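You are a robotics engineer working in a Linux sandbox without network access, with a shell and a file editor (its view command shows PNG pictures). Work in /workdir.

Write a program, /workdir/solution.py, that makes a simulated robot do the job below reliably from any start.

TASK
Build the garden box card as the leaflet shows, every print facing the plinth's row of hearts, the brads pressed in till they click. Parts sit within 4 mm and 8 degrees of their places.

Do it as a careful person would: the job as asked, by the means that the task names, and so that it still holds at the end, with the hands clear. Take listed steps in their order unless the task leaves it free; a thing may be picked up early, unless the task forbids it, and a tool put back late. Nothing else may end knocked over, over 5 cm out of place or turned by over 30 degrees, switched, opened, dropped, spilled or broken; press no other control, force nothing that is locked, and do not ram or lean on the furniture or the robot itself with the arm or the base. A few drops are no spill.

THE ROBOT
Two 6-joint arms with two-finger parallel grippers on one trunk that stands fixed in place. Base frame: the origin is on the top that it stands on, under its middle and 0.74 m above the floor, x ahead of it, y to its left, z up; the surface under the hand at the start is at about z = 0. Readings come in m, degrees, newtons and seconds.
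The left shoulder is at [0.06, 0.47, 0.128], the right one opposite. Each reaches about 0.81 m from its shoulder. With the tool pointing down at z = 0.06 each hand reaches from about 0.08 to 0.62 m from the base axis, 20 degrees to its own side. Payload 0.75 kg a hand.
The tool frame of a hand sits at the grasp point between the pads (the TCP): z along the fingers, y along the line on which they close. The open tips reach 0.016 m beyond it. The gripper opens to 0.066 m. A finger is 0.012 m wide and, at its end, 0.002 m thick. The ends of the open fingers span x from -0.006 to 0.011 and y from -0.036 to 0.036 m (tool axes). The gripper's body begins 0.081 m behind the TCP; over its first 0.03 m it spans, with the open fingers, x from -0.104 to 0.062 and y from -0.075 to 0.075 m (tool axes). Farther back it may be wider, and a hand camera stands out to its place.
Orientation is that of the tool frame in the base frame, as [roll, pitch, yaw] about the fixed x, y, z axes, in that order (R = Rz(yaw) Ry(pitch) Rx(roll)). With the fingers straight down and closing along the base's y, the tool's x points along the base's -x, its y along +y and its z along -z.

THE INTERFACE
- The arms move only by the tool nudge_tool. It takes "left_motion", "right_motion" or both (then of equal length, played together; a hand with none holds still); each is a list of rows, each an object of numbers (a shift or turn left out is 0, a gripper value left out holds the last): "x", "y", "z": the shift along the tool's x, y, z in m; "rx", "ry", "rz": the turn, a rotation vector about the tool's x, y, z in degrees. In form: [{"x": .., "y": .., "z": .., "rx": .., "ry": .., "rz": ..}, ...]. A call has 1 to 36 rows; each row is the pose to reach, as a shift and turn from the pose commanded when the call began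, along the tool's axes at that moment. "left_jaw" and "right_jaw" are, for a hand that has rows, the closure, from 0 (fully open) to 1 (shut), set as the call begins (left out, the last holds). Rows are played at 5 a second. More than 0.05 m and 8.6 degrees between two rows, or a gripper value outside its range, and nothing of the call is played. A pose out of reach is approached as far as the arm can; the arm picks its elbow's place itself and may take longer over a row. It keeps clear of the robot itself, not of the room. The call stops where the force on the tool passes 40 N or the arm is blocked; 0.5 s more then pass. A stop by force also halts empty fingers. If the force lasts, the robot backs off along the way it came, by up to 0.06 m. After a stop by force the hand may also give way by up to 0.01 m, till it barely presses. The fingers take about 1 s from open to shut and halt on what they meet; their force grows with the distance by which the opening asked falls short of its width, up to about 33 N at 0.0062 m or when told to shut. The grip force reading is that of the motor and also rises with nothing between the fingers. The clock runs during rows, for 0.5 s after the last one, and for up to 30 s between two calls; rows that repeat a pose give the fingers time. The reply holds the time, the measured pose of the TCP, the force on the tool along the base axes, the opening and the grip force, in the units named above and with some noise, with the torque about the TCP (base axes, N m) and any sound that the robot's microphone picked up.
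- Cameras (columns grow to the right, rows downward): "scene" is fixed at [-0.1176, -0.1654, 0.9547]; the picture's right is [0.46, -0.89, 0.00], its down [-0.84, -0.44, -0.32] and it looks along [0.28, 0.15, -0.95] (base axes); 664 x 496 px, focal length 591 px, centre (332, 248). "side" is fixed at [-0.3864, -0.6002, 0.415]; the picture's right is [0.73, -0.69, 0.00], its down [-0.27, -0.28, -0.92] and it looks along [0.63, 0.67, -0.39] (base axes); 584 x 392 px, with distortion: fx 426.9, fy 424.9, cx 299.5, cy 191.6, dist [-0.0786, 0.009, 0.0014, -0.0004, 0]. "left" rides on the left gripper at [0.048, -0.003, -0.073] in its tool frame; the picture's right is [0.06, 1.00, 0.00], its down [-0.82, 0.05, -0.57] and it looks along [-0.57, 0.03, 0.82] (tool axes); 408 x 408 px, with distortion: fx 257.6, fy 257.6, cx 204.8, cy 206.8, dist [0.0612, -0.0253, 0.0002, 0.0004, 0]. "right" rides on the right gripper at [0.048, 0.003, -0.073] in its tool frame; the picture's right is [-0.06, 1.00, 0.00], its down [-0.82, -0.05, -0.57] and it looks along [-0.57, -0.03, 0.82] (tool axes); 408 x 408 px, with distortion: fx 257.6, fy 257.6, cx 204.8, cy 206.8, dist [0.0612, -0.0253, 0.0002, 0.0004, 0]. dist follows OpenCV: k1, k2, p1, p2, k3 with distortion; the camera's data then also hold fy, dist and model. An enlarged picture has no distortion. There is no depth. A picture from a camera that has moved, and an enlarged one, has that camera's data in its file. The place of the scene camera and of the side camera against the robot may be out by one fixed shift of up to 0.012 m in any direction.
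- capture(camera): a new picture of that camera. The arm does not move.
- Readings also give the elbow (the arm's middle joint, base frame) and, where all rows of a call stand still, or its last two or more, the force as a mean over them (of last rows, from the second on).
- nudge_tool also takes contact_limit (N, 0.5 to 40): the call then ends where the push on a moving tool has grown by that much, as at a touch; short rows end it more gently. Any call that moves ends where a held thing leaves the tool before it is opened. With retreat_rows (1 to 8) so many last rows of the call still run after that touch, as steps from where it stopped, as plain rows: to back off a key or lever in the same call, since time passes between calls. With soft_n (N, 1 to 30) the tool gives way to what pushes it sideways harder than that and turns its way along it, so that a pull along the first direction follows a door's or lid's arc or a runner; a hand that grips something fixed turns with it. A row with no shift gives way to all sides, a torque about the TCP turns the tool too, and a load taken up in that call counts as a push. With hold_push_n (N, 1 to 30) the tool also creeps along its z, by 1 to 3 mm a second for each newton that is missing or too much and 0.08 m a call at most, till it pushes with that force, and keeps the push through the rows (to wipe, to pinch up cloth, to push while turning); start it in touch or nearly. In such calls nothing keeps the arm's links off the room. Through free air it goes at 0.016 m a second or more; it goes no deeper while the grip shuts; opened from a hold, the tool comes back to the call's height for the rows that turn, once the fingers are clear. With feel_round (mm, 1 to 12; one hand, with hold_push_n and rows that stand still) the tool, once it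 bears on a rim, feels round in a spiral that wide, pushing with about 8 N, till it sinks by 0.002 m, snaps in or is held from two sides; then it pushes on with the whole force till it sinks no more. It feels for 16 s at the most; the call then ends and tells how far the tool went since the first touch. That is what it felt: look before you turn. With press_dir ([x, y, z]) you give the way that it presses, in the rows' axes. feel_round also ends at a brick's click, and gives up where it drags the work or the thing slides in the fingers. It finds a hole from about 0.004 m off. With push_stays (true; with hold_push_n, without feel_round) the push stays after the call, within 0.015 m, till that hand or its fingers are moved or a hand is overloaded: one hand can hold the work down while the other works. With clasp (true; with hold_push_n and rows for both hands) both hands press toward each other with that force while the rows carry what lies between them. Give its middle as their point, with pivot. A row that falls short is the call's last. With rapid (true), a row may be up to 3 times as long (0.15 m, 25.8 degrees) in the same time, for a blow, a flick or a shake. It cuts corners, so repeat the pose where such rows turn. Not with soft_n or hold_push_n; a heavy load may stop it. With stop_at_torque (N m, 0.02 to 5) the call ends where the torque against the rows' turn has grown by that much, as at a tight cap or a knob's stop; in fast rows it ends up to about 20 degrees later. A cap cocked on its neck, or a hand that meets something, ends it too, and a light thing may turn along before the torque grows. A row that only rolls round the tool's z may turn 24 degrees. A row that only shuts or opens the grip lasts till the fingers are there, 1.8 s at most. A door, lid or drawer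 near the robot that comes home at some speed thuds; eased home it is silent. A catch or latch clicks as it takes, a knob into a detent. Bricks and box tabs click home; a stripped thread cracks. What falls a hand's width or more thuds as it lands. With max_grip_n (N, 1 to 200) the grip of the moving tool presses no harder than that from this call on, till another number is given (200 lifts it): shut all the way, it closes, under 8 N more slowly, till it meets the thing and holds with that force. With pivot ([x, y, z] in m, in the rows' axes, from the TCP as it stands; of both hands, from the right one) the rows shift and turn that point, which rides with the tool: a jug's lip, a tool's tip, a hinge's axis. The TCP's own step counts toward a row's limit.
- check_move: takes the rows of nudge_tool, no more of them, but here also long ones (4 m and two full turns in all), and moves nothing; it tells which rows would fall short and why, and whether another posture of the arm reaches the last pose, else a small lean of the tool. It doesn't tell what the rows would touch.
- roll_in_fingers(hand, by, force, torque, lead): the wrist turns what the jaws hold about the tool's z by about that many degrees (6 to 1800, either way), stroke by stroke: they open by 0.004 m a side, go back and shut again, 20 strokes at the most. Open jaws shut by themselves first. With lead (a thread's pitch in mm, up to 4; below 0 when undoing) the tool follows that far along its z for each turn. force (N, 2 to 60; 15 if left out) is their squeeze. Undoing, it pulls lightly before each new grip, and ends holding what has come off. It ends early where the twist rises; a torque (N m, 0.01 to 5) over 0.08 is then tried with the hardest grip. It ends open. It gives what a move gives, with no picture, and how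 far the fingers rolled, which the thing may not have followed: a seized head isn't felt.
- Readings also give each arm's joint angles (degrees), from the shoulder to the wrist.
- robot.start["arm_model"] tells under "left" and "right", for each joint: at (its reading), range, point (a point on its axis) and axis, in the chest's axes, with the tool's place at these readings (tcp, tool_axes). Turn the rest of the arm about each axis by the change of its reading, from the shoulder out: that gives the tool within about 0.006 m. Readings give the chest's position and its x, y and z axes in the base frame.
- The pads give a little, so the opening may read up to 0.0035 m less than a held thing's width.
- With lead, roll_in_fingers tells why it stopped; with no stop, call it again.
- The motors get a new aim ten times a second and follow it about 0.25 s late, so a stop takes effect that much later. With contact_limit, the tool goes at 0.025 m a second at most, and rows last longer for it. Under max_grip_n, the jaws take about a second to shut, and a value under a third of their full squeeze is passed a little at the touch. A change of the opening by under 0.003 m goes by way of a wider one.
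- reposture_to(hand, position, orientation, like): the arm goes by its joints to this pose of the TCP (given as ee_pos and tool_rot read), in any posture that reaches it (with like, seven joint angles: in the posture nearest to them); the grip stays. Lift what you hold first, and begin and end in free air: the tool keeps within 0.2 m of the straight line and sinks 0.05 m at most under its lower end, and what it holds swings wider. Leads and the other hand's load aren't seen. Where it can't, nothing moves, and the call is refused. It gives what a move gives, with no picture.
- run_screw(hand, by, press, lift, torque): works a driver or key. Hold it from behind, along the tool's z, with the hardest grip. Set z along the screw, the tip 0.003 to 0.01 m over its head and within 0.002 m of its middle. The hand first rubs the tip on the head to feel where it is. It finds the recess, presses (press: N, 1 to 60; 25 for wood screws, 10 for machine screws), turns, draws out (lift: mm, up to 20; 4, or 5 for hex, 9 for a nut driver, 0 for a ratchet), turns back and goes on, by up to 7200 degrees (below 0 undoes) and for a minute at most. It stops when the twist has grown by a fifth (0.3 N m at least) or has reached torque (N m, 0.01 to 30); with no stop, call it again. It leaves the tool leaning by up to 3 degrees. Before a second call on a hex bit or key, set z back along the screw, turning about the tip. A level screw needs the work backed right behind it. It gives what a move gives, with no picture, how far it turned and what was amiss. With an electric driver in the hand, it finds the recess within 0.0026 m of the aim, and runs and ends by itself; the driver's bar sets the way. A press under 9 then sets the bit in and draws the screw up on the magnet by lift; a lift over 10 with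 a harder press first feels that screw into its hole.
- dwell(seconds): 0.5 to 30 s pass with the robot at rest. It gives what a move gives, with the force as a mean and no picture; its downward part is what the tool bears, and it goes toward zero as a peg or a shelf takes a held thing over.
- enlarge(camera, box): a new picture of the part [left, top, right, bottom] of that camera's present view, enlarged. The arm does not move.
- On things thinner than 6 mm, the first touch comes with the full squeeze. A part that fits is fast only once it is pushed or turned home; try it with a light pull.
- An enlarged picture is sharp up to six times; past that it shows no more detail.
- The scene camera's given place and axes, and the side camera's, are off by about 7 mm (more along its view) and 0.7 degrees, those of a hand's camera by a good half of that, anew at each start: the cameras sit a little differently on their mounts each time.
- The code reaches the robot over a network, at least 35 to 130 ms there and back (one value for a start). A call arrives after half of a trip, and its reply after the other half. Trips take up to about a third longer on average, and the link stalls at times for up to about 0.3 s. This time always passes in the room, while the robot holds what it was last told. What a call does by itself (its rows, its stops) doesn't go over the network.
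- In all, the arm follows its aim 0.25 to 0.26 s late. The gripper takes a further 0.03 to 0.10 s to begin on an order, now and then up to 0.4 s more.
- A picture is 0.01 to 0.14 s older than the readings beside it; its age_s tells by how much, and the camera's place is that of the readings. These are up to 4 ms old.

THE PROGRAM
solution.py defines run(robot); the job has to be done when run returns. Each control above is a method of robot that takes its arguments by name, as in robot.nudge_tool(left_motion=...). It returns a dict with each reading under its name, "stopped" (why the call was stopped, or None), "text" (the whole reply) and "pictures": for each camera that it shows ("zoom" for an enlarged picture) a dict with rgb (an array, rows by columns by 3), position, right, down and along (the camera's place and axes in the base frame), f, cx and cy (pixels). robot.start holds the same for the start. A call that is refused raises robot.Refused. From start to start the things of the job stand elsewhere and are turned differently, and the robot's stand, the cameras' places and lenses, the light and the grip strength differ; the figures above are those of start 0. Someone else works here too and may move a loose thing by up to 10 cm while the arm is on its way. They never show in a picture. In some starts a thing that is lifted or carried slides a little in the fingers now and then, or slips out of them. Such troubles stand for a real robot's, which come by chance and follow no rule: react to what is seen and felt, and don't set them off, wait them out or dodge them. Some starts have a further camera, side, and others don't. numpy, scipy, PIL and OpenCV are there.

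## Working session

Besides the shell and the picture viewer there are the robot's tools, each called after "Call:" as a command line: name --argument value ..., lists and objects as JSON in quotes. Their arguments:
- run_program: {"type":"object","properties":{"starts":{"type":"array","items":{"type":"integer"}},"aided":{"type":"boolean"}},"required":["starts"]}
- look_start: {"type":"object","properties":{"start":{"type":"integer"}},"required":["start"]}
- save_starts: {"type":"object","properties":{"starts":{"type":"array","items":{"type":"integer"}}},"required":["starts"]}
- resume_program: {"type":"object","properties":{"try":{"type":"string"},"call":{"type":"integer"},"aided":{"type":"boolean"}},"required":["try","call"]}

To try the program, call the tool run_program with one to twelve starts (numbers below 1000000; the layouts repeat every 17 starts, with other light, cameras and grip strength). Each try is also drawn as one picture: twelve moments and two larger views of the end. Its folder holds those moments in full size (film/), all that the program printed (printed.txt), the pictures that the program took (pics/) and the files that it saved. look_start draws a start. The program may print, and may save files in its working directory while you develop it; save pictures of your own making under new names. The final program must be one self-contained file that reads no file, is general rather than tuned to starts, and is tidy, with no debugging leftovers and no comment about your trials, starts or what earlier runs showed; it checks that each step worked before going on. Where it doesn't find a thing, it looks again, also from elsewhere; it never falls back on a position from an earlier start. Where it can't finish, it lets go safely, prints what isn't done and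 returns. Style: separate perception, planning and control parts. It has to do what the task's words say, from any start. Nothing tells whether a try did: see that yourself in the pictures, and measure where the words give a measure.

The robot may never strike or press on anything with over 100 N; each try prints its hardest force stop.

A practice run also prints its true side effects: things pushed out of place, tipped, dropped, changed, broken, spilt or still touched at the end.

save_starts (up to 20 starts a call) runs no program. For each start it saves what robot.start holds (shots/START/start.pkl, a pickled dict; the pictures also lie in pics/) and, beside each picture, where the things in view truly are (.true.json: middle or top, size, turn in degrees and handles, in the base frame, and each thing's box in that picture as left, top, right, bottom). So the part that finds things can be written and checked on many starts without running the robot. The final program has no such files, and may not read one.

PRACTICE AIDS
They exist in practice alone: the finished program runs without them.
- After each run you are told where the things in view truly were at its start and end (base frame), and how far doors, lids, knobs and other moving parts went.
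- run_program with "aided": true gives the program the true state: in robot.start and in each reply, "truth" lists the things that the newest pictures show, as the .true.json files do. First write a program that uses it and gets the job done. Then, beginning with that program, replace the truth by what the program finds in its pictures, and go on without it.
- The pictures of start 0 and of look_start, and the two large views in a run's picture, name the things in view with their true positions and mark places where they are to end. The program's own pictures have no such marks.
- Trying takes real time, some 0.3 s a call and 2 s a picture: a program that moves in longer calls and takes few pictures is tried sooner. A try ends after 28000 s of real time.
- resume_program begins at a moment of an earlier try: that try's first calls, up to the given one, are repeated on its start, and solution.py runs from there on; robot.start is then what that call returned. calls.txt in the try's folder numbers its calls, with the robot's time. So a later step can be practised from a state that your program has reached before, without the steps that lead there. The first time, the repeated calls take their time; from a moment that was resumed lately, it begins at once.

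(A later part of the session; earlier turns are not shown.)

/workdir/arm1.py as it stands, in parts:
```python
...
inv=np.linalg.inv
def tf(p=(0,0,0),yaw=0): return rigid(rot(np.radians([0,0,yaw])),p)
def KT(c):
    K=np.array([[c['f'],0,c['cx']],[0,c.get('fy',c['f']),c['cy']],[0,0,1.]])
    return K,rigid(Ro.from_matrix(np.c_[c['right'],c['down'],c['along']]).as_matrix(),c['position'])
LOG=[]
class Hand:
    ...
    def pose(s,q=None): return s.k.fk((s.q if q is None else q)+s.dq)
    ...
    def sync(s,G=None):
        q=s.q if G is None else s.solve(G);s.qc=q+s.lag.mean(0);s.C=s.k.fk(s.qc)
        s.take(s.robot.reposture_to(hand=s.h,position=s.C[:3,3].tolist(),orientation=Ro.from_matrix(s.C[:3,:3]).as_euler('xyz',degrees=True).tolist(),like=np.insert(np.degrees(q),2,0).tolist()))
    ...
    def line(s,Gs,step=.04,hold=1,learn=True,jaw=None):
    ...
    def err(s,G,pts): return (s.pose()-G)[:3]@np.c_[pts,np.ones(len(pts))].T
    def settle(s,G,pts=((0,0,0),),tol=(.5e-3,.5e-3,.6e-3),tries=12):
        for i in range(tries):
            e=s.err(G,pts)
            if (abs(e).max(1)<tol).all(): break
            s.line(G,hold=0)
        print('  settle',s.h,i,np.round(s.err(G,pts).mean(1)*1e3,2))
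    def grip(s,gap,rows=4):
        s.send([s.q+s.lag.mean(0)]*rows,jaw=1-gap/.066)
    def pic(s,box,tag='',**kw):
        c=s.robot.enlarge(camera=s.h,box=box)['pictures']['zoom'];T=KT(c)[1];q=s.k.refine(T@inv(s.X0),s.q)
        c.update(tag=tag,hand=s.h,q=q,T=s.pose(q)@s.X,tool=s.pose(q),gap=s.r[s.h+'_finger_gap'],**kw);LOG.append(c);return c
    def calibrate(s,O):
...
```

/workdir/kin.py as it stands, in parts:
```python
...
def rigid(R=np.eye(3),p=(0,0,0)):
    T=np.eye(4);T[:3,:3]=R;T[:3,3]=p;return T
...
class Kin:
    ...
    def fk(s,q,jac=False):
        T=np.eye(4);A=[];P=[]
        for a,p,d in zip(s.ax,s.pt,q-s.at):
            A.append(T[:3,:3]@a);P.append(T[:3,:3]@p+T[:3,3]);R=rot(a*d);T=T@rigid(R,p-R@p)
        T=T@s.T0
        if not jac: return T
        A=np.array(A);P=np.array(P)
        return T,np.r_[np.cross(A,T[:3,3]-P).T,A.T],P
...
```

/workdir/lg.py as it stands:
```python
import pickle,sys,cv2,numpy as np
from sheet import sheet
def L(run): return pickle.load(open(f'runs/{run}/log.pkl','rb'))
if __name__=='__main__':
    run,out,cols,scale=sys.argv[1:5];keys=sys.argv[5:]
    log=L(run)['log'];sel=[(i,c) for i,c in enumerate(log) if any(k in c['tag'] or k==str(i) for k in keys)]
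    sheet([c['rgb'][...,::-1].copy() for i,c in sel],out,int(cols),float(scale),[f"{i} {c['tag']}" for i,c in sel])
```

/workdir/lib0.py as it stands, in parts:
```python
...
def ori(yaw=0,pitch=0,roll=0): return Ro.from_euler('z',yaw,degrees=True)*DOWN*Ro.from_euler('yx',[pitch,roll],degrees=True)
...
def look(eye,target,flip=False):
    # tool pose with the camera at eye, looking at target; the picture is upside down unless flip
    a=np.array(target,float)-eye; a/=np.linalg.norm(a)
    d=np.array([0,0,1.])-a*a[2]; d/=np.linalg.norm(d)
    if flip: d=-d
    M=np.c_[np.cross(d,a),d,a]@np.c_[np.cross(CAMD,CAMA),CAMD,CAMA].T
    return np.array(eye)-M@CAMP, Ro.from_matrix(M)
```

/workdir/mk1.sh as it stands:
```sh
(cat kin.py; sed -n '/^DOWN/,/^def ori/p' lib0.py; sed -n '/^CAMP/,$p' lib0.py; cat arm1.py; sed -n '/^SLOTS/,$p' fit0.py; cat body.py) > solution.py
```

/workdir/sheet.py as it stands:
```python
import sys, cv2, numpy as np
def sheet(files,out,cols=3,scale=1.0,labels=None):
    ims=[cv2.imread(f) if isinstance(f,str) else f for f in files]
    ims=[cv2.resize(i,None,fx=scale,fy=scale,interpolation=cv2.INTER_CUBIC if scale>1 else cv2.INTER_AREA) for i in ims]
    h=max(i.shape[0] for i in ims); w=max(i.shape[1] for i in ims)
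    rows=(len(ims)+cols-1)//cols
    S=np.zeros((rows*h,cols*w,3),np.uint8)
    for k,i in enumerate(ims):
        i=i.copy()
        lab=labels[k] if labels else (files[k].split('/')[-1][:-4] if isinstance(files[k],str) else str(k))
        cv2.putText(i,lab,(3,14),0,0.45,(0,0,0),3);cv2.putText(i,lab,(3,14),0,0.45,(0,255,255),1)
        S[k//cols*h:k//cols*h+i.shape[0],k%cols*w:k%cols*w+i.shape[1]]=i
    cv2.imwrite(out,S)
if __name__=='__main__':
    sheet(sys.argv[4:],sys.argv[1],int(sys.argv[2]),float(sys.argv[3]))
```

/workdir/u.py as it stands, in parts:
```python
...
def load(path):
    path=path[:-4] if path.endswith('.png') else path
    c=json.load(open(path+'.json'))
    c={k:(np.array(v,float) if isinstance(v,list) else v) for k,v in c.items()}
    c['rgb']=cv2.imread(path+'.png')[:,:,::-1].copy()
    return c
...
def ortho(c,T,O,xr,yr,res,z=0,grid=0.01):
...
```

View /workdir/v/a.png

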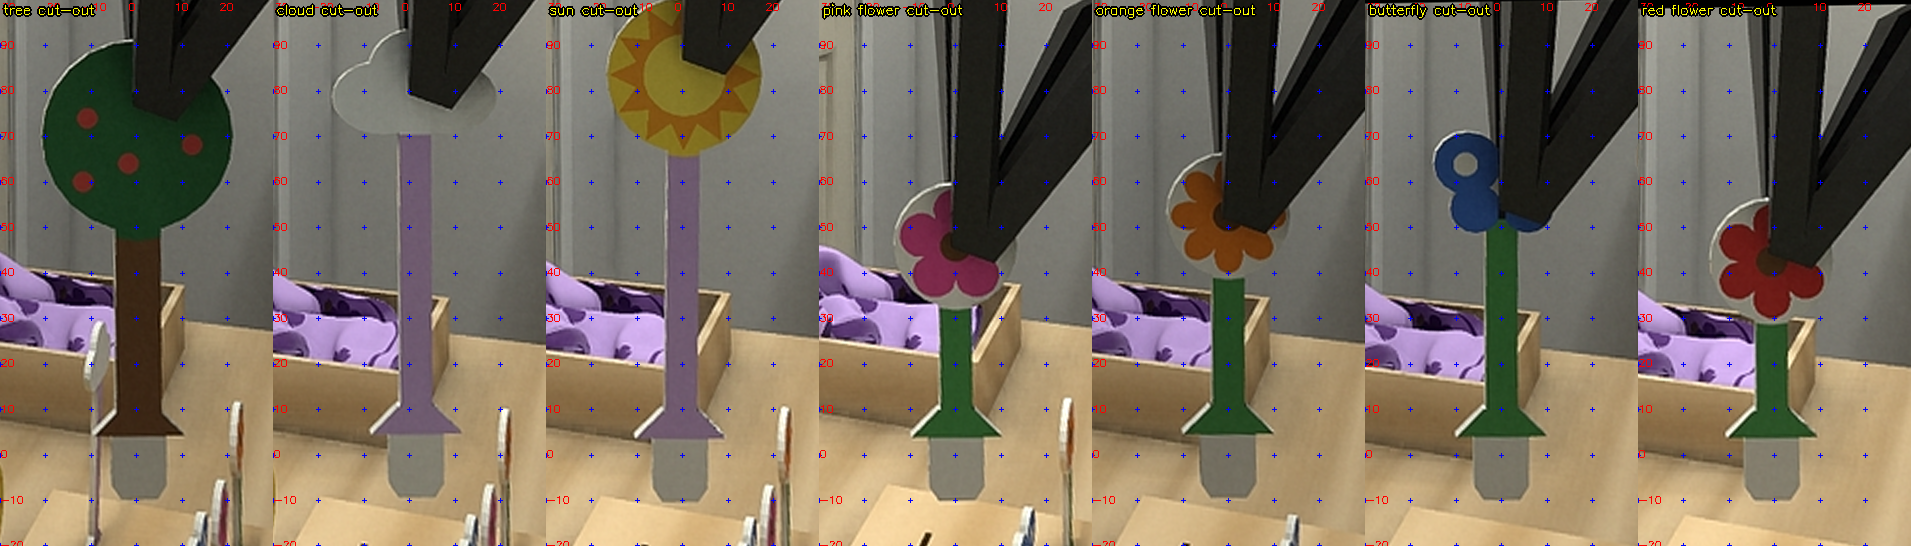

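View /workdir/v/b.png

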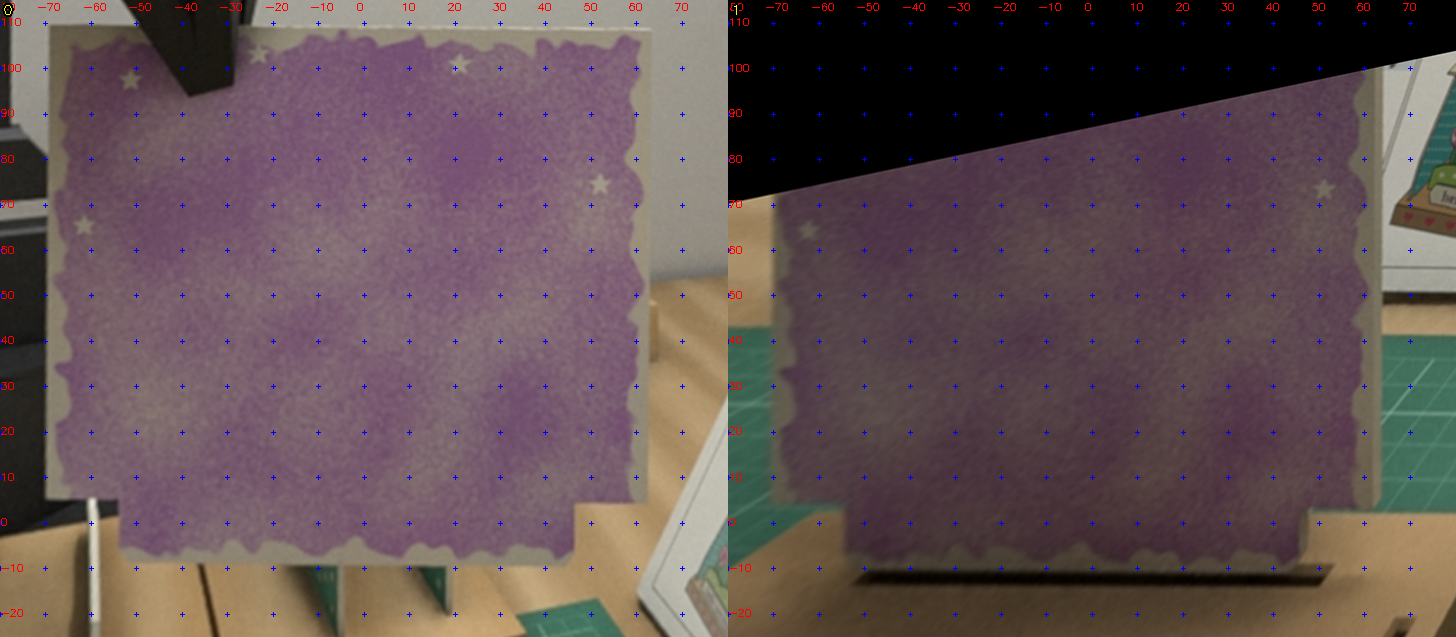

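```bash
cd /workdir && cat > t9.py <<'E'
from lg import *
from u import *
from kin import *
D=L('010_start2');log=D['log'];k=Kin(D['start'],'left')
for i,c in enumerate(log):
    if c['hand']=='left' and c['tag'].split()[0] in('pre','grip','held'):
        T,J,P=k.fk(c['q'],True);print(i,c['tag'],np.degrees(c['q']).round(0),'elbow',P[2].round(3),'wrist',P[4].round(3),'tcp',T[:3,3].round(3))
print(np.degrees(k.lim))
E
python3 t9.py; python3 lg.py 010_start2 v/a.png 4 0.8 'pre hill' 'grip hill' 'pre meadow' 'show meadow' 'pre tree' 'grip tree' 'hover tree' 'watch tree' 'after tree' 'hover pink' 'watch pink' 'after pink' 'hover red' 'watch red' 'home red' 'after red'
```

```text
10 pre sky panel [ 33. -46. 143.  18.  76. -55.] elbow [-0.086  0.564  0.38 ] wrist [0.164 0.403 0.344] tcp [0.155 0.338 0.155]
11 grip sky panel [ 33. -45. 147.  18.  70. -56.] elbow [-0.083  0.564  0.382] wrist [0.163 0.402 0.32 ] tcp [0.157 0.338 0.131]
12 held sky panel [70. -8. 94.  3. 81. 10.] elbow [0.067 0.451 0.433] wrist [0.171 0.171 0.451] tcp [0.177 0.126 0.257]
42 pre hill strip [  9. -62. 163.  36.  74. -84.] elbow [-0.175  0.509  0.32 ] wrist [0.115 0.461 0.262] tcp [0.121 0.346 0.099]
43 grip hill strip [ 11. -63. 163.  37.  75. -83.] elbow [-0.176  0.515  0.317] wrist [0.114 0.46  0.267] tcp [0.119 0.342 0.106]
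44 held hill strip [ 74. -18. 111.  -4.  60.  17.] elbow [0.051 0.503 0.432] wrist [0.132 0.214 0.416] tcp [0.169 0.129 0.239]
82 pre meadow strip [ 67. -57. 164.  12.  55. -19.] elbow [-0.026  0.67   0.343] wrist [0.087 0.408 0.251] tcp [0.078 0.339 0.064]
83 grip meadow strip [ 63. -35. 160.  13.  42. -20.] elbow [0.002 0.581 0.407] wrist [0.116 0.362 0.237] tcp [0.112 0.303 0.046]
84 held meadow strip [63.  9. 96.  1. 65. 11.] elbow [0.108 0.376 0.415] wrist [0.24  0.118 0.339] tcp [0.255 0.084 0.143]
90 pre hello banner [ 84. -56. 158.   9.  66.  -6.] elbow [0.037 0.685 0.345] wrist [0.068 0.393 0.282] tcp [0.043 0.349 0.089]
[[-175.  175.]
 [-104.   70.]
 [   2.  178.]
 [-175.  175.]
 [-105.  126.]
 [-175.  175.]]
```

View /workdir/v/a.png

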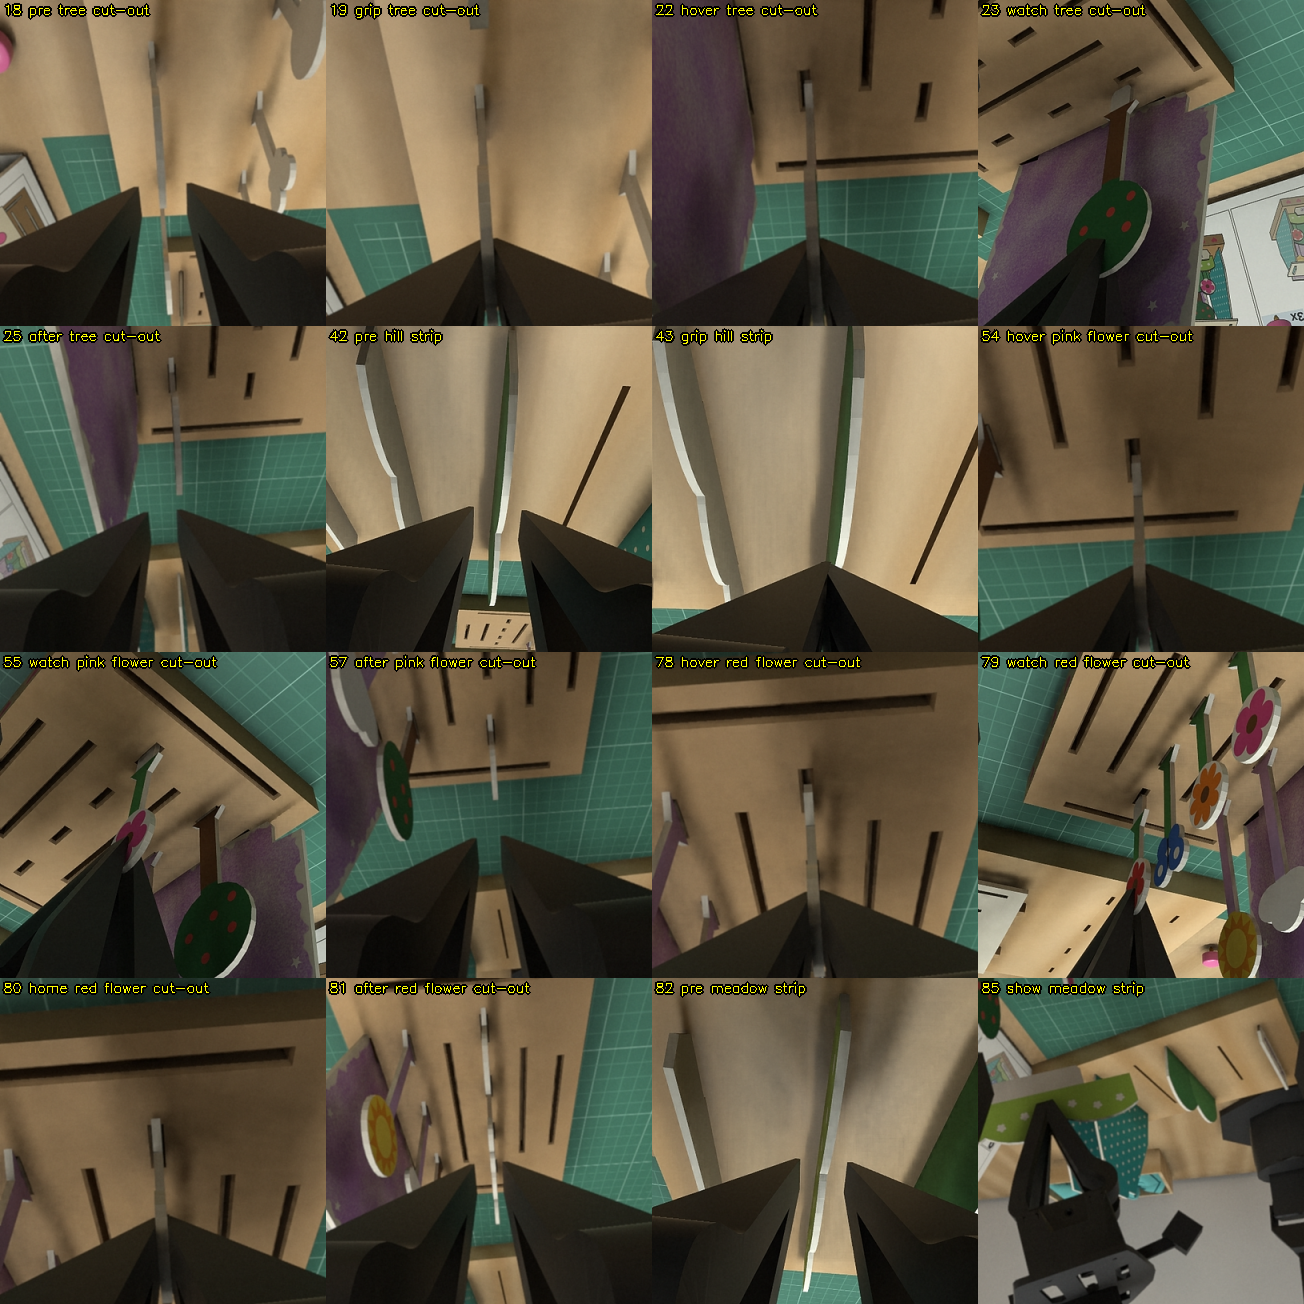

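```bash
cd /workdir && cat > t10.py <<'E'
import pickle,json,glob,numpy as np
for s in range(17):
    st=pickle.load(open(f'shots/{s}/start.pkl','rb'));T={}
    for f in glob.glob(f'shots/{s}/pics/*.true.json'):
        j=json.load(open(f));j=j if isinstance(j,list) else j['things']
        for t in j: T[t['name']]=t
    g=lambda n:(np.round(np.array(T[n]['centre'][:2])*1e3).astype(int).tolist(),round(T[n]['yaw'])) if n in T else None
    print(s,'pl',g('slotted plinth'),'sky',g('sky panel'),'roof',g('roof strip'),'L',np.round(np.array(st['left_ee_pos'])*1e3).astype(int),'R',np.round(np.array(st['right_ee_pos'])*1e3).astype(int),'side' in st['pictures'], np.round(st['arm_model']['left']['point'][1],3))
E
python3 t10.py
```

```text
0 pl ([220, 23], -174) sky ([158, 270], -92) roof ([106, -265], -87) L [344  80 214] R [ 319 -152  248] True [0.06 0.47 0.  ]
1 pl ([200, 42], 38) sky ([159, 256], -86) roof ([108, -263], -87) L [347  58 213] R [ 336 -248  267] True [0.06 0.47 0.  ]
2 pl ([202, 71], -27) sky ([169, 311], -86) roof ([114, -205], -90) L [326 134 214] R [ 395 -470  208] True [0.06 0.47 0.  ]
3 pl ([173, 5], -13) sky ([170, 265], -90) roof ([110, -271], -88) L [352  26 213] R [ 333 -253  261] True [0.06 0.47 0.  ]
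4 pl ([215, 30], 74) sky ([167, 272], -87) roof ([114, -258], -90) L [351  29 214] R [ 288 -205  281] True [0.06 0.47 0.  ]
5 pl ([149, 48], -74) sky ([170, 265], -90) roof ([104, -265], -89) L [338  97 214] R [ 365 -202  215] True [0.06 0.47 0.  ]
6 pl ([169, 24], -72) sky ([170, 259], -89) roof ([111, -267], -85) L [346  69 212] R [ 316 -273  281] True [0.06 0.47 0.  ]
7 pl ([201, 49], 141) sky ([162, 258], -93) roof ([109, -273], -88) L [287  20 214] R [ 280 -216  293] True [0.06 0.47 0.  ]
8 pl ([196, 44], -152) sky ([170, 265], -90) roof ([114, -255], -90) L [341  87 213] R [ 430 -322  215] True [0.06 0.47 0.  ]
9 pl ([222, 46], -171) sky ([150, 261], -89) roof ([114, -255], -90) L [352  26 213] R [ 282 -214  322] True [0.06 0.47 0.  ]
10 pl ([218, -14], 103) sky ([155, 271], -89) roof ([114, -255], -90) L [342  82 214] R [ 310 -170  260] True [0.06 0.47 0.  ]
11 pl ([212, 33], 144) sky ([168, 271], -87) roof ([116, -265], -88) L [349  45 214] R [ 356 -218  215] True [0.06 0.47 0.  ]
12 pl ([207, 23], 39) sky ([173, 250], -88) roof ([114, -255], -90) L [344  73 214] R [ 272 -226  306] True [0.06 0.47 0.  ]
13 pl ([217, 3], 89) sky ([150, 269], -91) roof ([114, -255], -90) L [350  37 213] R [ 352 -224  216] True [0.06 0.47 0.  ]
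14 pl ([220, 65], 14) sky ([152, 264], -88) roof ([114, -255], -90) L [343  81 214] R [ 322 -144  215] True [0.06 0.47 0.  ]
15 pl ([217, 57], 35) sky ([170, 265], -90) roof ([114, -255], -90) L [342  86 214] R [ 314 -160  215] True [0.06 0.47 0.  ]
16 pl ([191, 42], -23) sky ([169, 269], -90) roof ([114, -255], -90) L [341  88 214] R [ 320 -270  291] True [0.06 0.47 0.  ]
```

```bash
cd /workdir && cp body.py body_probe1.py && cat > body.py <<'E'
def up(G,z): return tf([0,0,z])@G
def run(robot):
    try: main(robot)
    finally: pickle.dump(dict(log=LOG,start={k:v for k,v in robot.start.items() if k!='pictures'},cal={h:(a.dq,a.X,a.X0) for h,a in H.items()}),open('log.pkl','wb'))
H={}
def eye(a,e,t,box,tag,**kw):
    p,R=look(np.array(e,float),t);a.line(rigid(R.as_matrix(),p),jaw=0.);return a.pic(box,tag,**kw)
def main(robot):
    truth=list(robot.start['truth']);T=lambda n:[t for t in truth if t['name']==n][0]
    t=T('slotted plinth');O=tf(np.array(t['centre'])*[1,1,0],t['yaw']);SG={'left':1,'right':-1}
    park={h:rigid(ori(-70*SG[h],-15).as_matrix(),[.22,.22*SG[h],.25]) for h in SG}
    for h in SG: H[h]=Hand(robot,h);H[h].sync(park[h])
    for h in ('right','left'):
        H[h].calibrate(O);H[h].line([rigid(ori(-70*SG[h],-15).as_matrix(),[.2,.05*SG[h],.2]),park[h]])
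    a,o=H['left'],H['right']
    if abs(t['yaw']+171)<3:
        for name,top,gx in(('dotted side wall',118,0),('hill strip',50,33),('meadow strip',30,33),('hello banner',20,30)):
            t=T(name);P=tf([t['centre'][0],t['centre'][1],.018],t['yaw'])
            g=rigid(np.diag([-1,1,-1.]),[gx/1e3,0,top/1e3-.011])@tf([0,0,-.016]);G=P@g
            a.line([rigid(G[:3,:3],[G[0,3],G[1,3]-.04,.2]),up(G,.035)],jaw=1-.016/.066);a.settle(up(G,.025),tol=(1e-3,)*3,tries=3)
            a.pic([44,0,364,320],'pre '+name,part=P)
            a.line(G,step=.005);a.settle(G,tol=(.7e-3,)*3,tries=4);a.grip(0,6);G=a.pose();g=inv(P)@G;print(name,'gap',a.r['left_finger_gap'])
            a.line(up(G,.025),step=.004,learn=False);a.line([tf([0,-.04,.05])@G,tf([0,-.14,.06])@G])
            for yaw in(-20,-200):
                W=tf([.19,.1,.12 if top<60 else .09],yaw if yaw>-100 else -100);a.line(W@g)
                W=tf([.19,.1,.12 if top<60 else .09],yaw if yaw>-100 else -170);a.line(W@g)
                eye(o,[.16,-.14,.25],W[:3,3]+[0,0,top/2e3],[114,114,294,294],'show '+name,part=a.pose()@inv(g),holder=a.pose())
                if top<60: break
            a.line([tf([0,-.14,.06])@G,tf([0,-.04,.05])@G,up(G,.02)]);a.settle(up(G,.016),tries=6);a.line(G,step=.002,learn=False);print('back',(a.err(G,[(0,0,0)]).T*1e3).round(1))
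            a.grip(.012);a.line(up(G,.03),step=.005);a.line(rigid(G[:3,:3],[G[0,3],G[1,3]-.06,.2]))
        for gap in(0,):
            for yaw in(-60,-90,-120,-150,-180,-30,0):
                a.line(rigid(ori(yaw).as_matrix(),[.2,.13,.12]),jaw=1-gap/.066)
                eye(o,[.18,-.15,.26],[.2,.13,.17],[84,84,324,324],'gripper %d'%yaw,holder=a.pose())
        a.line(rigid(ori(-70).as_matrix(),[.2,.2,.22]))
    t=T('roof strip');c=np.array(t['centre'])
    for d,yaw,pitch in(((0,0,.1),90,0),((0,.06,.07),90,0),((0,-.03,.07),90,0),((.09,0,.13),60,0),((-.05,0,.08),120,0)):
        o.line([rigid(o.pose()[:3,:3],[o.pose()[0,3],o.pose()[1,3],.19]),rigid(ori(yaw,pitch).as_matrix(),c+d)],jaw=0.);o.pic([44,0,364,320],'roof')
    o.line(up(o.pose(),.08))
    sc=robot.start['pictures']['scene'];K,C=KT(sc);im=sc['rgb'].astype(float)
    m=((im[...,0]>1.45*im[...,1])&(im[...,2]>1.15*im[...,1])&(im[...,0]>im[...,2]*1.1)&(im[...,0]>110)).astype(np.uint8)
    n,_,st,ce=cv2.connectedComponentsWithStats(m)
    for s_,c in zip(st[1:],ce[1:]):
        d=C[:3,:3]@inv(K)@[c[0]+.5,c[1]+.5,1];p=C[:3,3]+d*(.012-C[2,3])/d[2]
        if s_[4]<45 or s_[4]>200 or p[0]>.35 or abs(p[1]+.15)>.3 or (p[1]<-.13 and .17<p[0]<.3 and p[1]>-.38): continue
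        print('brad',p.round(3),s_[4])
        if np.hypot(*p[:2])<.13: continue
        try:
            for yaw,pitch in((90,0),(30,0)):
                R=ori(yaw,pitch).as_matrix();G=rigid(R,p-R[:,2]*.075)
                o.line([rigid(o.pose()[:3,:3],[o.pose()[0,3],o.pose()[1,3],.19]),up(G,.1),G],jaw=0.);o.pic([134,60,274,200],'brad')
            o.line(up(G,.1))
        except Unreachable as e: print(e)
E
sh mk1.sh && python3 -c "import solution"
```

```text
(no output)
```

Call:
run_program --starts '[9,3]' --aided true

```text
start 9: the program ran to its end; ended at 256 s after 151 calls; force stops 0; side effects: none; picture: runs/011_start9/film.png
truly, at the start (base frame, m): slotted plinth middle [0.222, 0.046, 0.009], turned -171.0 degrees; sky panel middle [0.15, 0.261, 0.065], turned -89.0 degrees; tree cut-out middle [0.254, -0.255, 0.057], turned -90.0 degrees; cloud cut-out middle [0.254, -0.325, 0.058], turned -90.0 degrees; sun cut-out middle [0.254, -0.185, 0.062], turned -90.0 degrees; hill strip middle [0.11, 0.26, 0.038], turned -89.0 degrees; pink flower cut-out middle [0.2, -0.281, 0.041], turned -90.0 degrees; orange flower cut-out middle [0.2, -0.333, 0.044], turned -90.0 degrees; butterfly cut-out middle [0.2, -0.229, 0.047], turned -90.0 degrees; red flower cut-out middle [0.2, -0.177, 0.039], turned -90.0 degrees; meadow strip middle [0.068, 0.259, 0.028], turned -89.0 degrees; hello banner middle [0.026, 0.258, 0.022], turned -89.0 degrees; dotted side wall middle [0.194, 0.262, 0.071], turned -89.0 degrees; dotted side wall middle [0.236, 0.263, 0.071], turned -89.0 degrees; roof strip middle [0.114, -0.255, 0.03], turned -90.0 degrees; pink brad middle [0.308, -0.121, 0.009], turned 56.0 degrees
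truly, at the end (base frame, m): slotted plinth middle [0.222, 0.046, 0.009], turned -171.0 degrees; sky panel middle [0.15, 0.261, 0.065], turned -89.0 degrees; tree cut-out middle [0.254, -0.255, 0.057], turned -90.0 degrees; cloud cut-out middle [0.254, -0.325, 0.058], turned -90.0 degrees; sun cut-out middle [0.254, -0.185, 0.062], turned -90.0 degrees; hill strip middle [0.109, 0.26, 0.038], turned -89.0 degrees; pink flower cut-out middle [0.2, -0.281, 0.041], turned -90.0 degrees; orange flower cut-out middle [0.2, -0.333, 0.044], turned -90.0 degrees; butterfly cut-out middle [0.2, -0.229, 0.047], turned -90.0 degrees; red flower cut-out middle [0.2, -0.177, 0.039], turned -90.0 degrees; meadow strip middle [0.049, 0.253, 0.021], turned -93.0 degrees; hello banner middle [0.025, 0.258, 0.022], turned -89.0 degrees; dotted side wall middle [0.193, 0.262, 0.071], turned -89.0 degrees; dotted side wall middle [0.235, 0.263, 0.071], turned -89.0 degrees; roof strip middle [0.114, -0.255, 0.03], turned -90.0 degrees; pink brad middle [0.308, -0.121, 0.009], turned 56.0 degrees
cal right 404 0.07 3.6 [ 0.54 -1.41  1.11  2.77 -1.77  3.94] [-2.9 -1.8  0.3] [0.03 0.03 0.12]
cal right 436 0.05 10.5 [-0.03 -1.13  1.83  2.77 -3.03  3.39] [-3.8 -2.9 -8.5] [ 0.1  -0.21 -0.04]
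cal right 460 0.05 27.2 [-0.41 -1.29  1.15  2.94 -2.02  3.03] [-1.6 -8.  -5.9] [-0.1  -0.14 -0.03]
cal left 363 0.07 0.1 [ 0.11 -0.31  0.23 -0.63 -0.21 -0.5 ] [ 0.3 -0.1  0.1] [-0.01 -0.01  0.  ]
cal left 451 0.06 2.7 [ 0.53 -0.32 -0.06 -0.98 -0.3  -0.05] [2.1 1.1 2.2] [0.42 0.24 0.15]
cal left 377 0.06 9.0 [ 0.45 -0.02 -0.3  -0.85 -0.21 -0.16] [2.5 1.  1. ] [0.25 0.2  0.12]
  settle left 2 [-0.49 -0.62  1.77]
  settle left 1 [0.13 0.38 0.26]
dotted side wall gap 0.0016
  settle left 5 [0.62 0.31 0.49]
back [[ 0.9 -0.3  2.6]]
  settle left 1 [-0.6   0.11  0.09]
  settle left 0 [-0.25 -0.27  0.28]
hill strip gap 0.0013
  settle left 1 [ 0.31 -0.36  0.09]
back [[ 0.5 -0.4 -0.1]]
  settle left 1 [1.   0.24 0.76]
  settle left 1 [-0.02  0.18  0.34]
meadow strip gap 0.0016
  settle left 5 [-0.73 -1.21  0.5 ]
back [[-0.5 -6.6 11.3]]
  settle left 2 [ 0.51 -0.32  0.44]
  settle left 2 [-0.03  0.49 -0.44]
hello banner gap 0.0013
  settle left 4 [0.12 0.1  0.21]
back [[ 0.  -0.6  0.9]]
brad [ 0.303 -0.112  0.012] 78
brad [ 0.316 -0.288  0.012] 83

start 3: the program ran to its end; ended at 90 s after 42 calls; force stops 0; side effects: none; picture: runs/011_start3/film.png
truly, at the start (base frame, m): slotted plinth middle [0.173, 0.005, 0.009], turned -13.0 degrees; sky panel middle [0.17, 0.265, 0.065], turned -90.0 degrees; tree cut-out middle [0.25, -0.266, 0.057], turned -88.0 degrees; cloud cut-out middle [0.252, -0.335, 0.058], turned -88.0 degrees; sun cut-out middle [0.247, -0.196, 0.062], turned -88.0 degrees; hill strip middle [0.129, 0.265, 0.038], turned -90.0 degrees; pink flower cut-out middle [0.197, -0.294, 0.041], turned -88.0 degrees; orange flower cut-out middle [0.199, -0.346, 0.044], turned -88.0 degrees; butterfly cut-out middle [0.195, -0.242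, 0.047], turned -88.0 degrees; red flower cut-out middle [0.193, -0.19, 0.039], turned -88.0 degrees; meadow strip middle [0.087, 0.265, 0.028], turned -90.0 degrees; hello banner middle [0.045, 0.265, 0.022], turned -90.0 degrees; dotted side wall middle [0.213, 0.265, 0.071], turned -90.0 degrees; dotted side wall middle [0.255, 0.265, 0.071], turned -90.0 degrees; roof strip middle [0.11, -0.271, 0.03], turned -88.0 degrees; pink brad middle [0.09, -0.119, 0.009], turned 135.0 degrees
truly, at the end (base frame, m): slotted plinth middle [0.173, 0.005, 0.009], turned -13.0 degrees; sky panel middle [0.17, 0.265, 0.065], turned -90.0 degrees; tree cut-out middle [0.25, -0.266, 0.057], turned -88.0 degrees; cloud cut-out middle [0.252, -0.335, 0.058], turned -88.0 degrees; sun cut-out middle [0.247, -0.196, 0.062], turned -88.0 degrees; hill strip middle [0.129, 0.265, 0.038], turned -90.0 degrees; pink flower cut-out middle [0.197, -0.294, 0.041], turned -88.0 degrees; orange flower cut-out middle [0.199, -0.346, 0.044], turned -88.0 degrees; butterfly cut-out middle [0.195, -0.242, 0.047], turned -88.0 degrees; red flower cut-out middle [0.193, -0.19, 0.039], turned -88.0 degrees; meadow strip middle [0.087, 0.265, 0.028], turned -90.0 degrees; hello banner middle [0.045, 0.265, 0.022], turned -90.0 degrees; dotted side wall middle [0.213, 0.265, 0.071], turned -90.0 degrees; dotted side wall middle [0.255, 0.265, 0.071], turned -90.0 degrees; roof strip middle [0.11, -0.271, 0.03], turned -88.0 degrees; pink brad middle [0.09, -0.119, 0.009], turned 135.0 degrees
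cal right 379 0.07 0.6 [ 0.21 -1.01  0.08  1.48  0.56  1.73] [-0.2 -0.3 -0.4] [ 0.01 -0.02  0.02]
cal right 481 0.06 8.6 [-0.31 -0.42  0.24  1.89 -0.53  1.06] [-2.5 -0.5 -7.3] [-0.37 -0.29 -0.16]
cal right 413 0.06 17.6 [-0.4  -0.82  0.33  1.85 -0.49  0.98] [-1.5 -2.4 -5.5] [-0.23 -0.43 -0.27]
cal left 345 0.08 3.9 [-2.18 -0.54  0.69  3.63  2.35 -3.88] [0.5 1.2 0.2] [ 0.09 -0.02  0.05]
cal left 413 0.06 6.1 [-1.9   0.08  0.4   3.71  2.18 -3.68] [ 3.2  4.7 -2. ] [-0.03 -0.16 -0.08]
cal left 406 0.06 14.9 [-2.01 -0.37  0.46  3.52  2.38 -3.7 ] [1.7 2.4 0.3] [ 0.22 -0.14 -0.04]
brad [ 0.32  -0.215  0.012] 66
brad [ 0.089 -0.131  0.012] 95
brad [ 0.037 -0.143  0.012] 62
```

```bash
cd /workdir && cat > t8.py <<'E'
from lg import *
from u import *
log=L('011_start9')['log']
F=np.eye(4);F[:3,:3]=[[1,0,0],[0,0,-1],[0,1,0]]
ims=[];lab=[]
for c in log:
    if c['tag']=='show dotted side wall':
        y=(np.linalg.inv(c['part'])@c['T'])[1,3];ims.append(ortho(c,c['T'],c['part']@F,(-.07,.07),(-.02,.125),.0002,z=.001*-np.sign(y)));lab.append(c['tag'][5:])
sheet(ims,'v/a.png',2,1,lab)
ims=[]
for c in log:
    if c['tag'].startswith('show') and 'wall' not in c['tag']:
        ims.append(ortho(c,c['T'],c['part']@F,(-.08,.08),(-.018,.06 if 'hill' in c['tag'] else .04),.00016,z=.001))
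cv2.imwrite('v/b.png',np.vstack(ims))
E
python3 t8.py; python3 lg.py 011_start9 v/c.png 4 1 gripper
```

```text
(no output)
```

View /workdir/v/a.png

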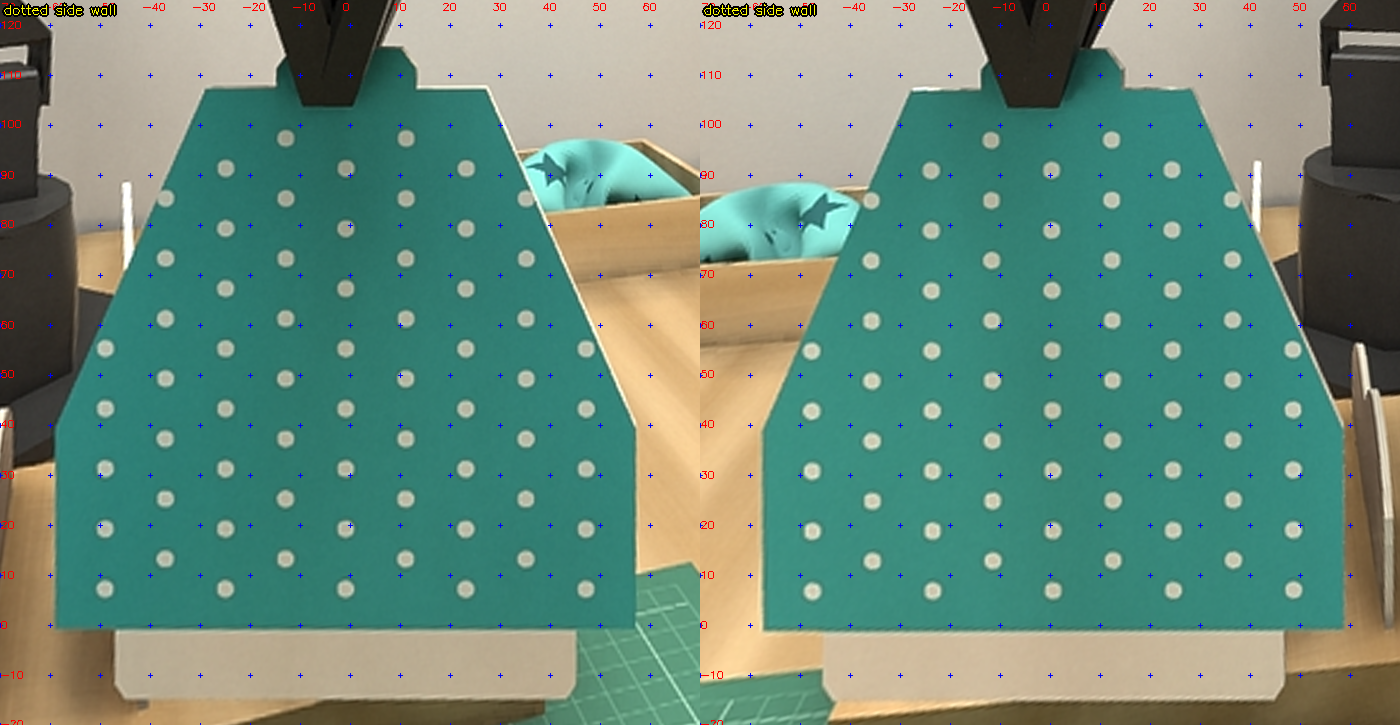

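View /workdir/v/b.png

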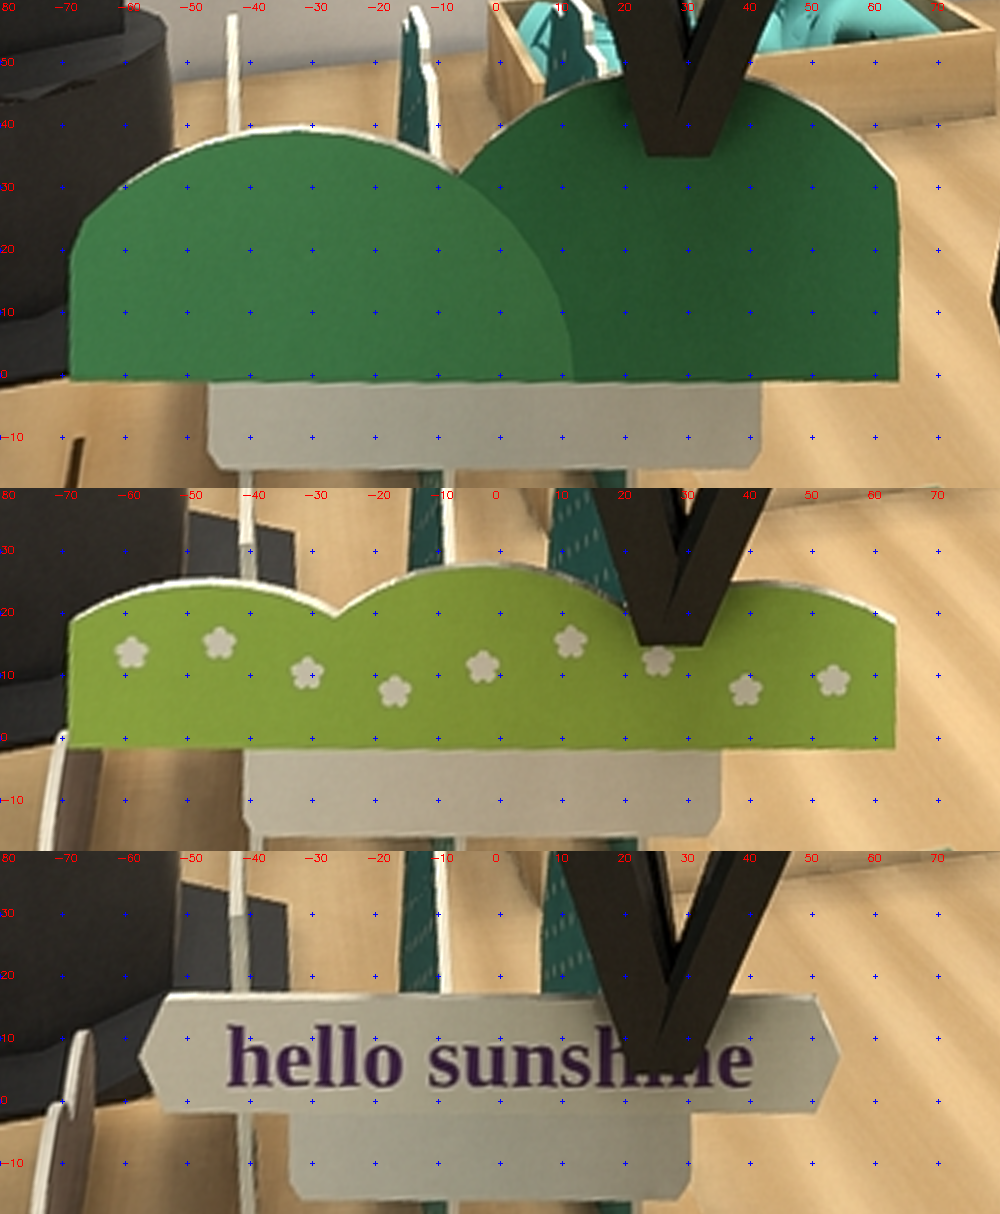

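View /workdir/v/c.png

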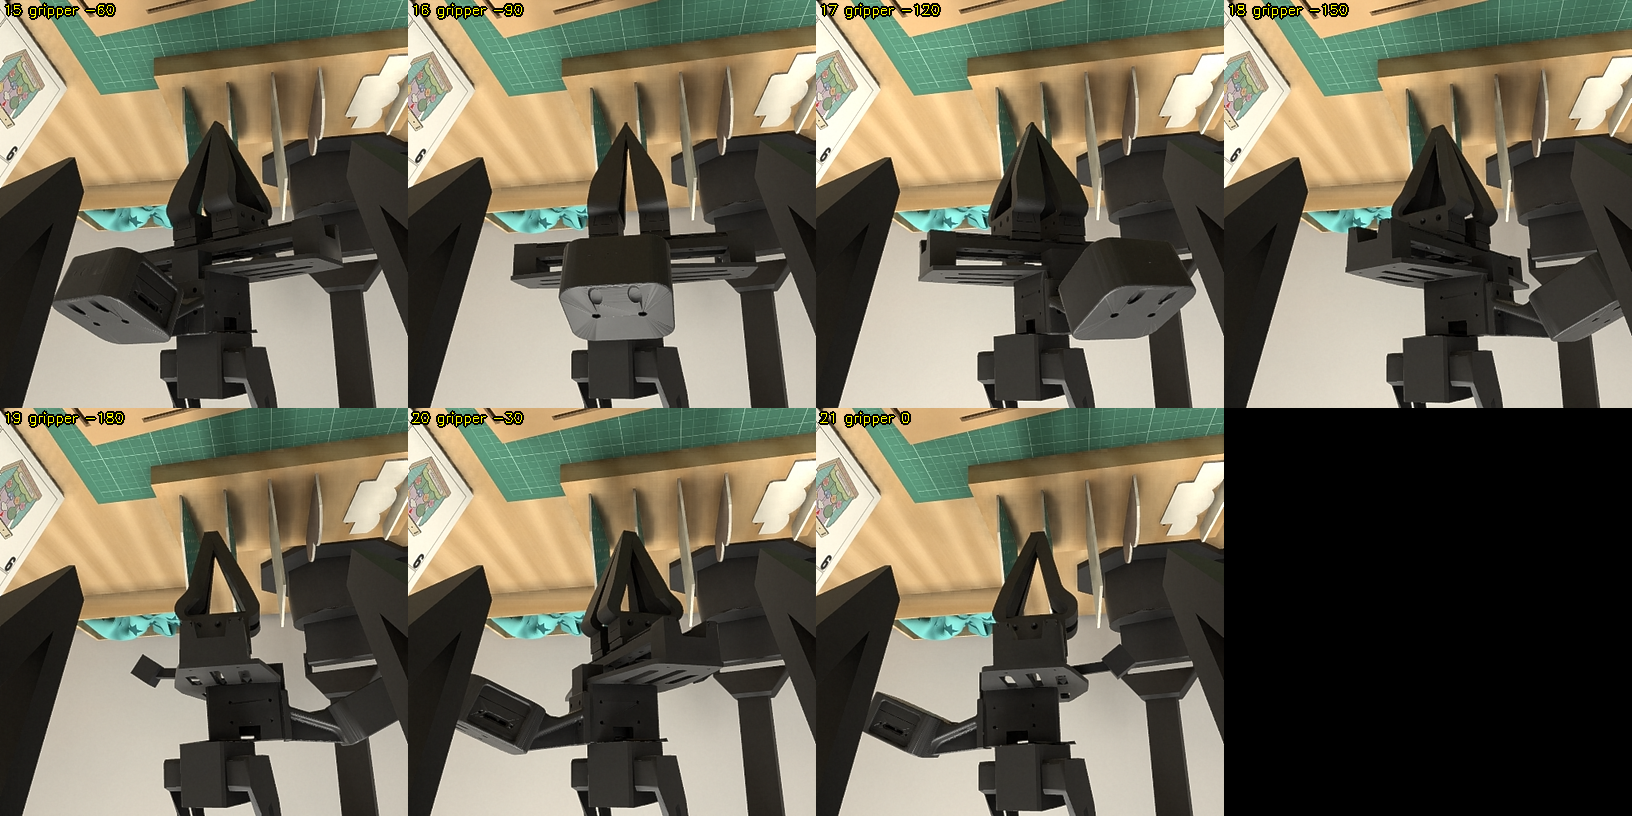

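```bash
cd /workdir && cat > t8.py <<'E'
from lg import *
from u import *
log=L('011_start9')['log']
def F(R): T=np.eye(4);T[:3,:3]=R;return T
ims=[]
for c in log:
    if c['tag']=='gripper -90': ims.append(ortho(c,c['T'],c['holder']@F(np.array([[0,0,1],[1,0,0],[0,-1,0.]])),(-.085,.085),(-.02,.15),.00022,z=0.0))
    if c['tag']=='gripper 0': ims.append(ortho(c,c['T'],c['holder']@F(np.array([[1,0,0],[0,0,1],[0,-1,0.]])),(-.115,.075),(-.02,.15),.00022,z=0))
ims=[np.clip((i/255.)**.6*255,0,255).astype(np.uint8) for i in ims]
cv2.imwrite('v/a.png',np.hstack(ims))
E
python3 t8.py; python3 lg.py 011_start3 v/b.png 4 1 roof brad; python3 lg.py 011_start9 v/c.png 4 1 brad pre
```

```text
(no output)
```

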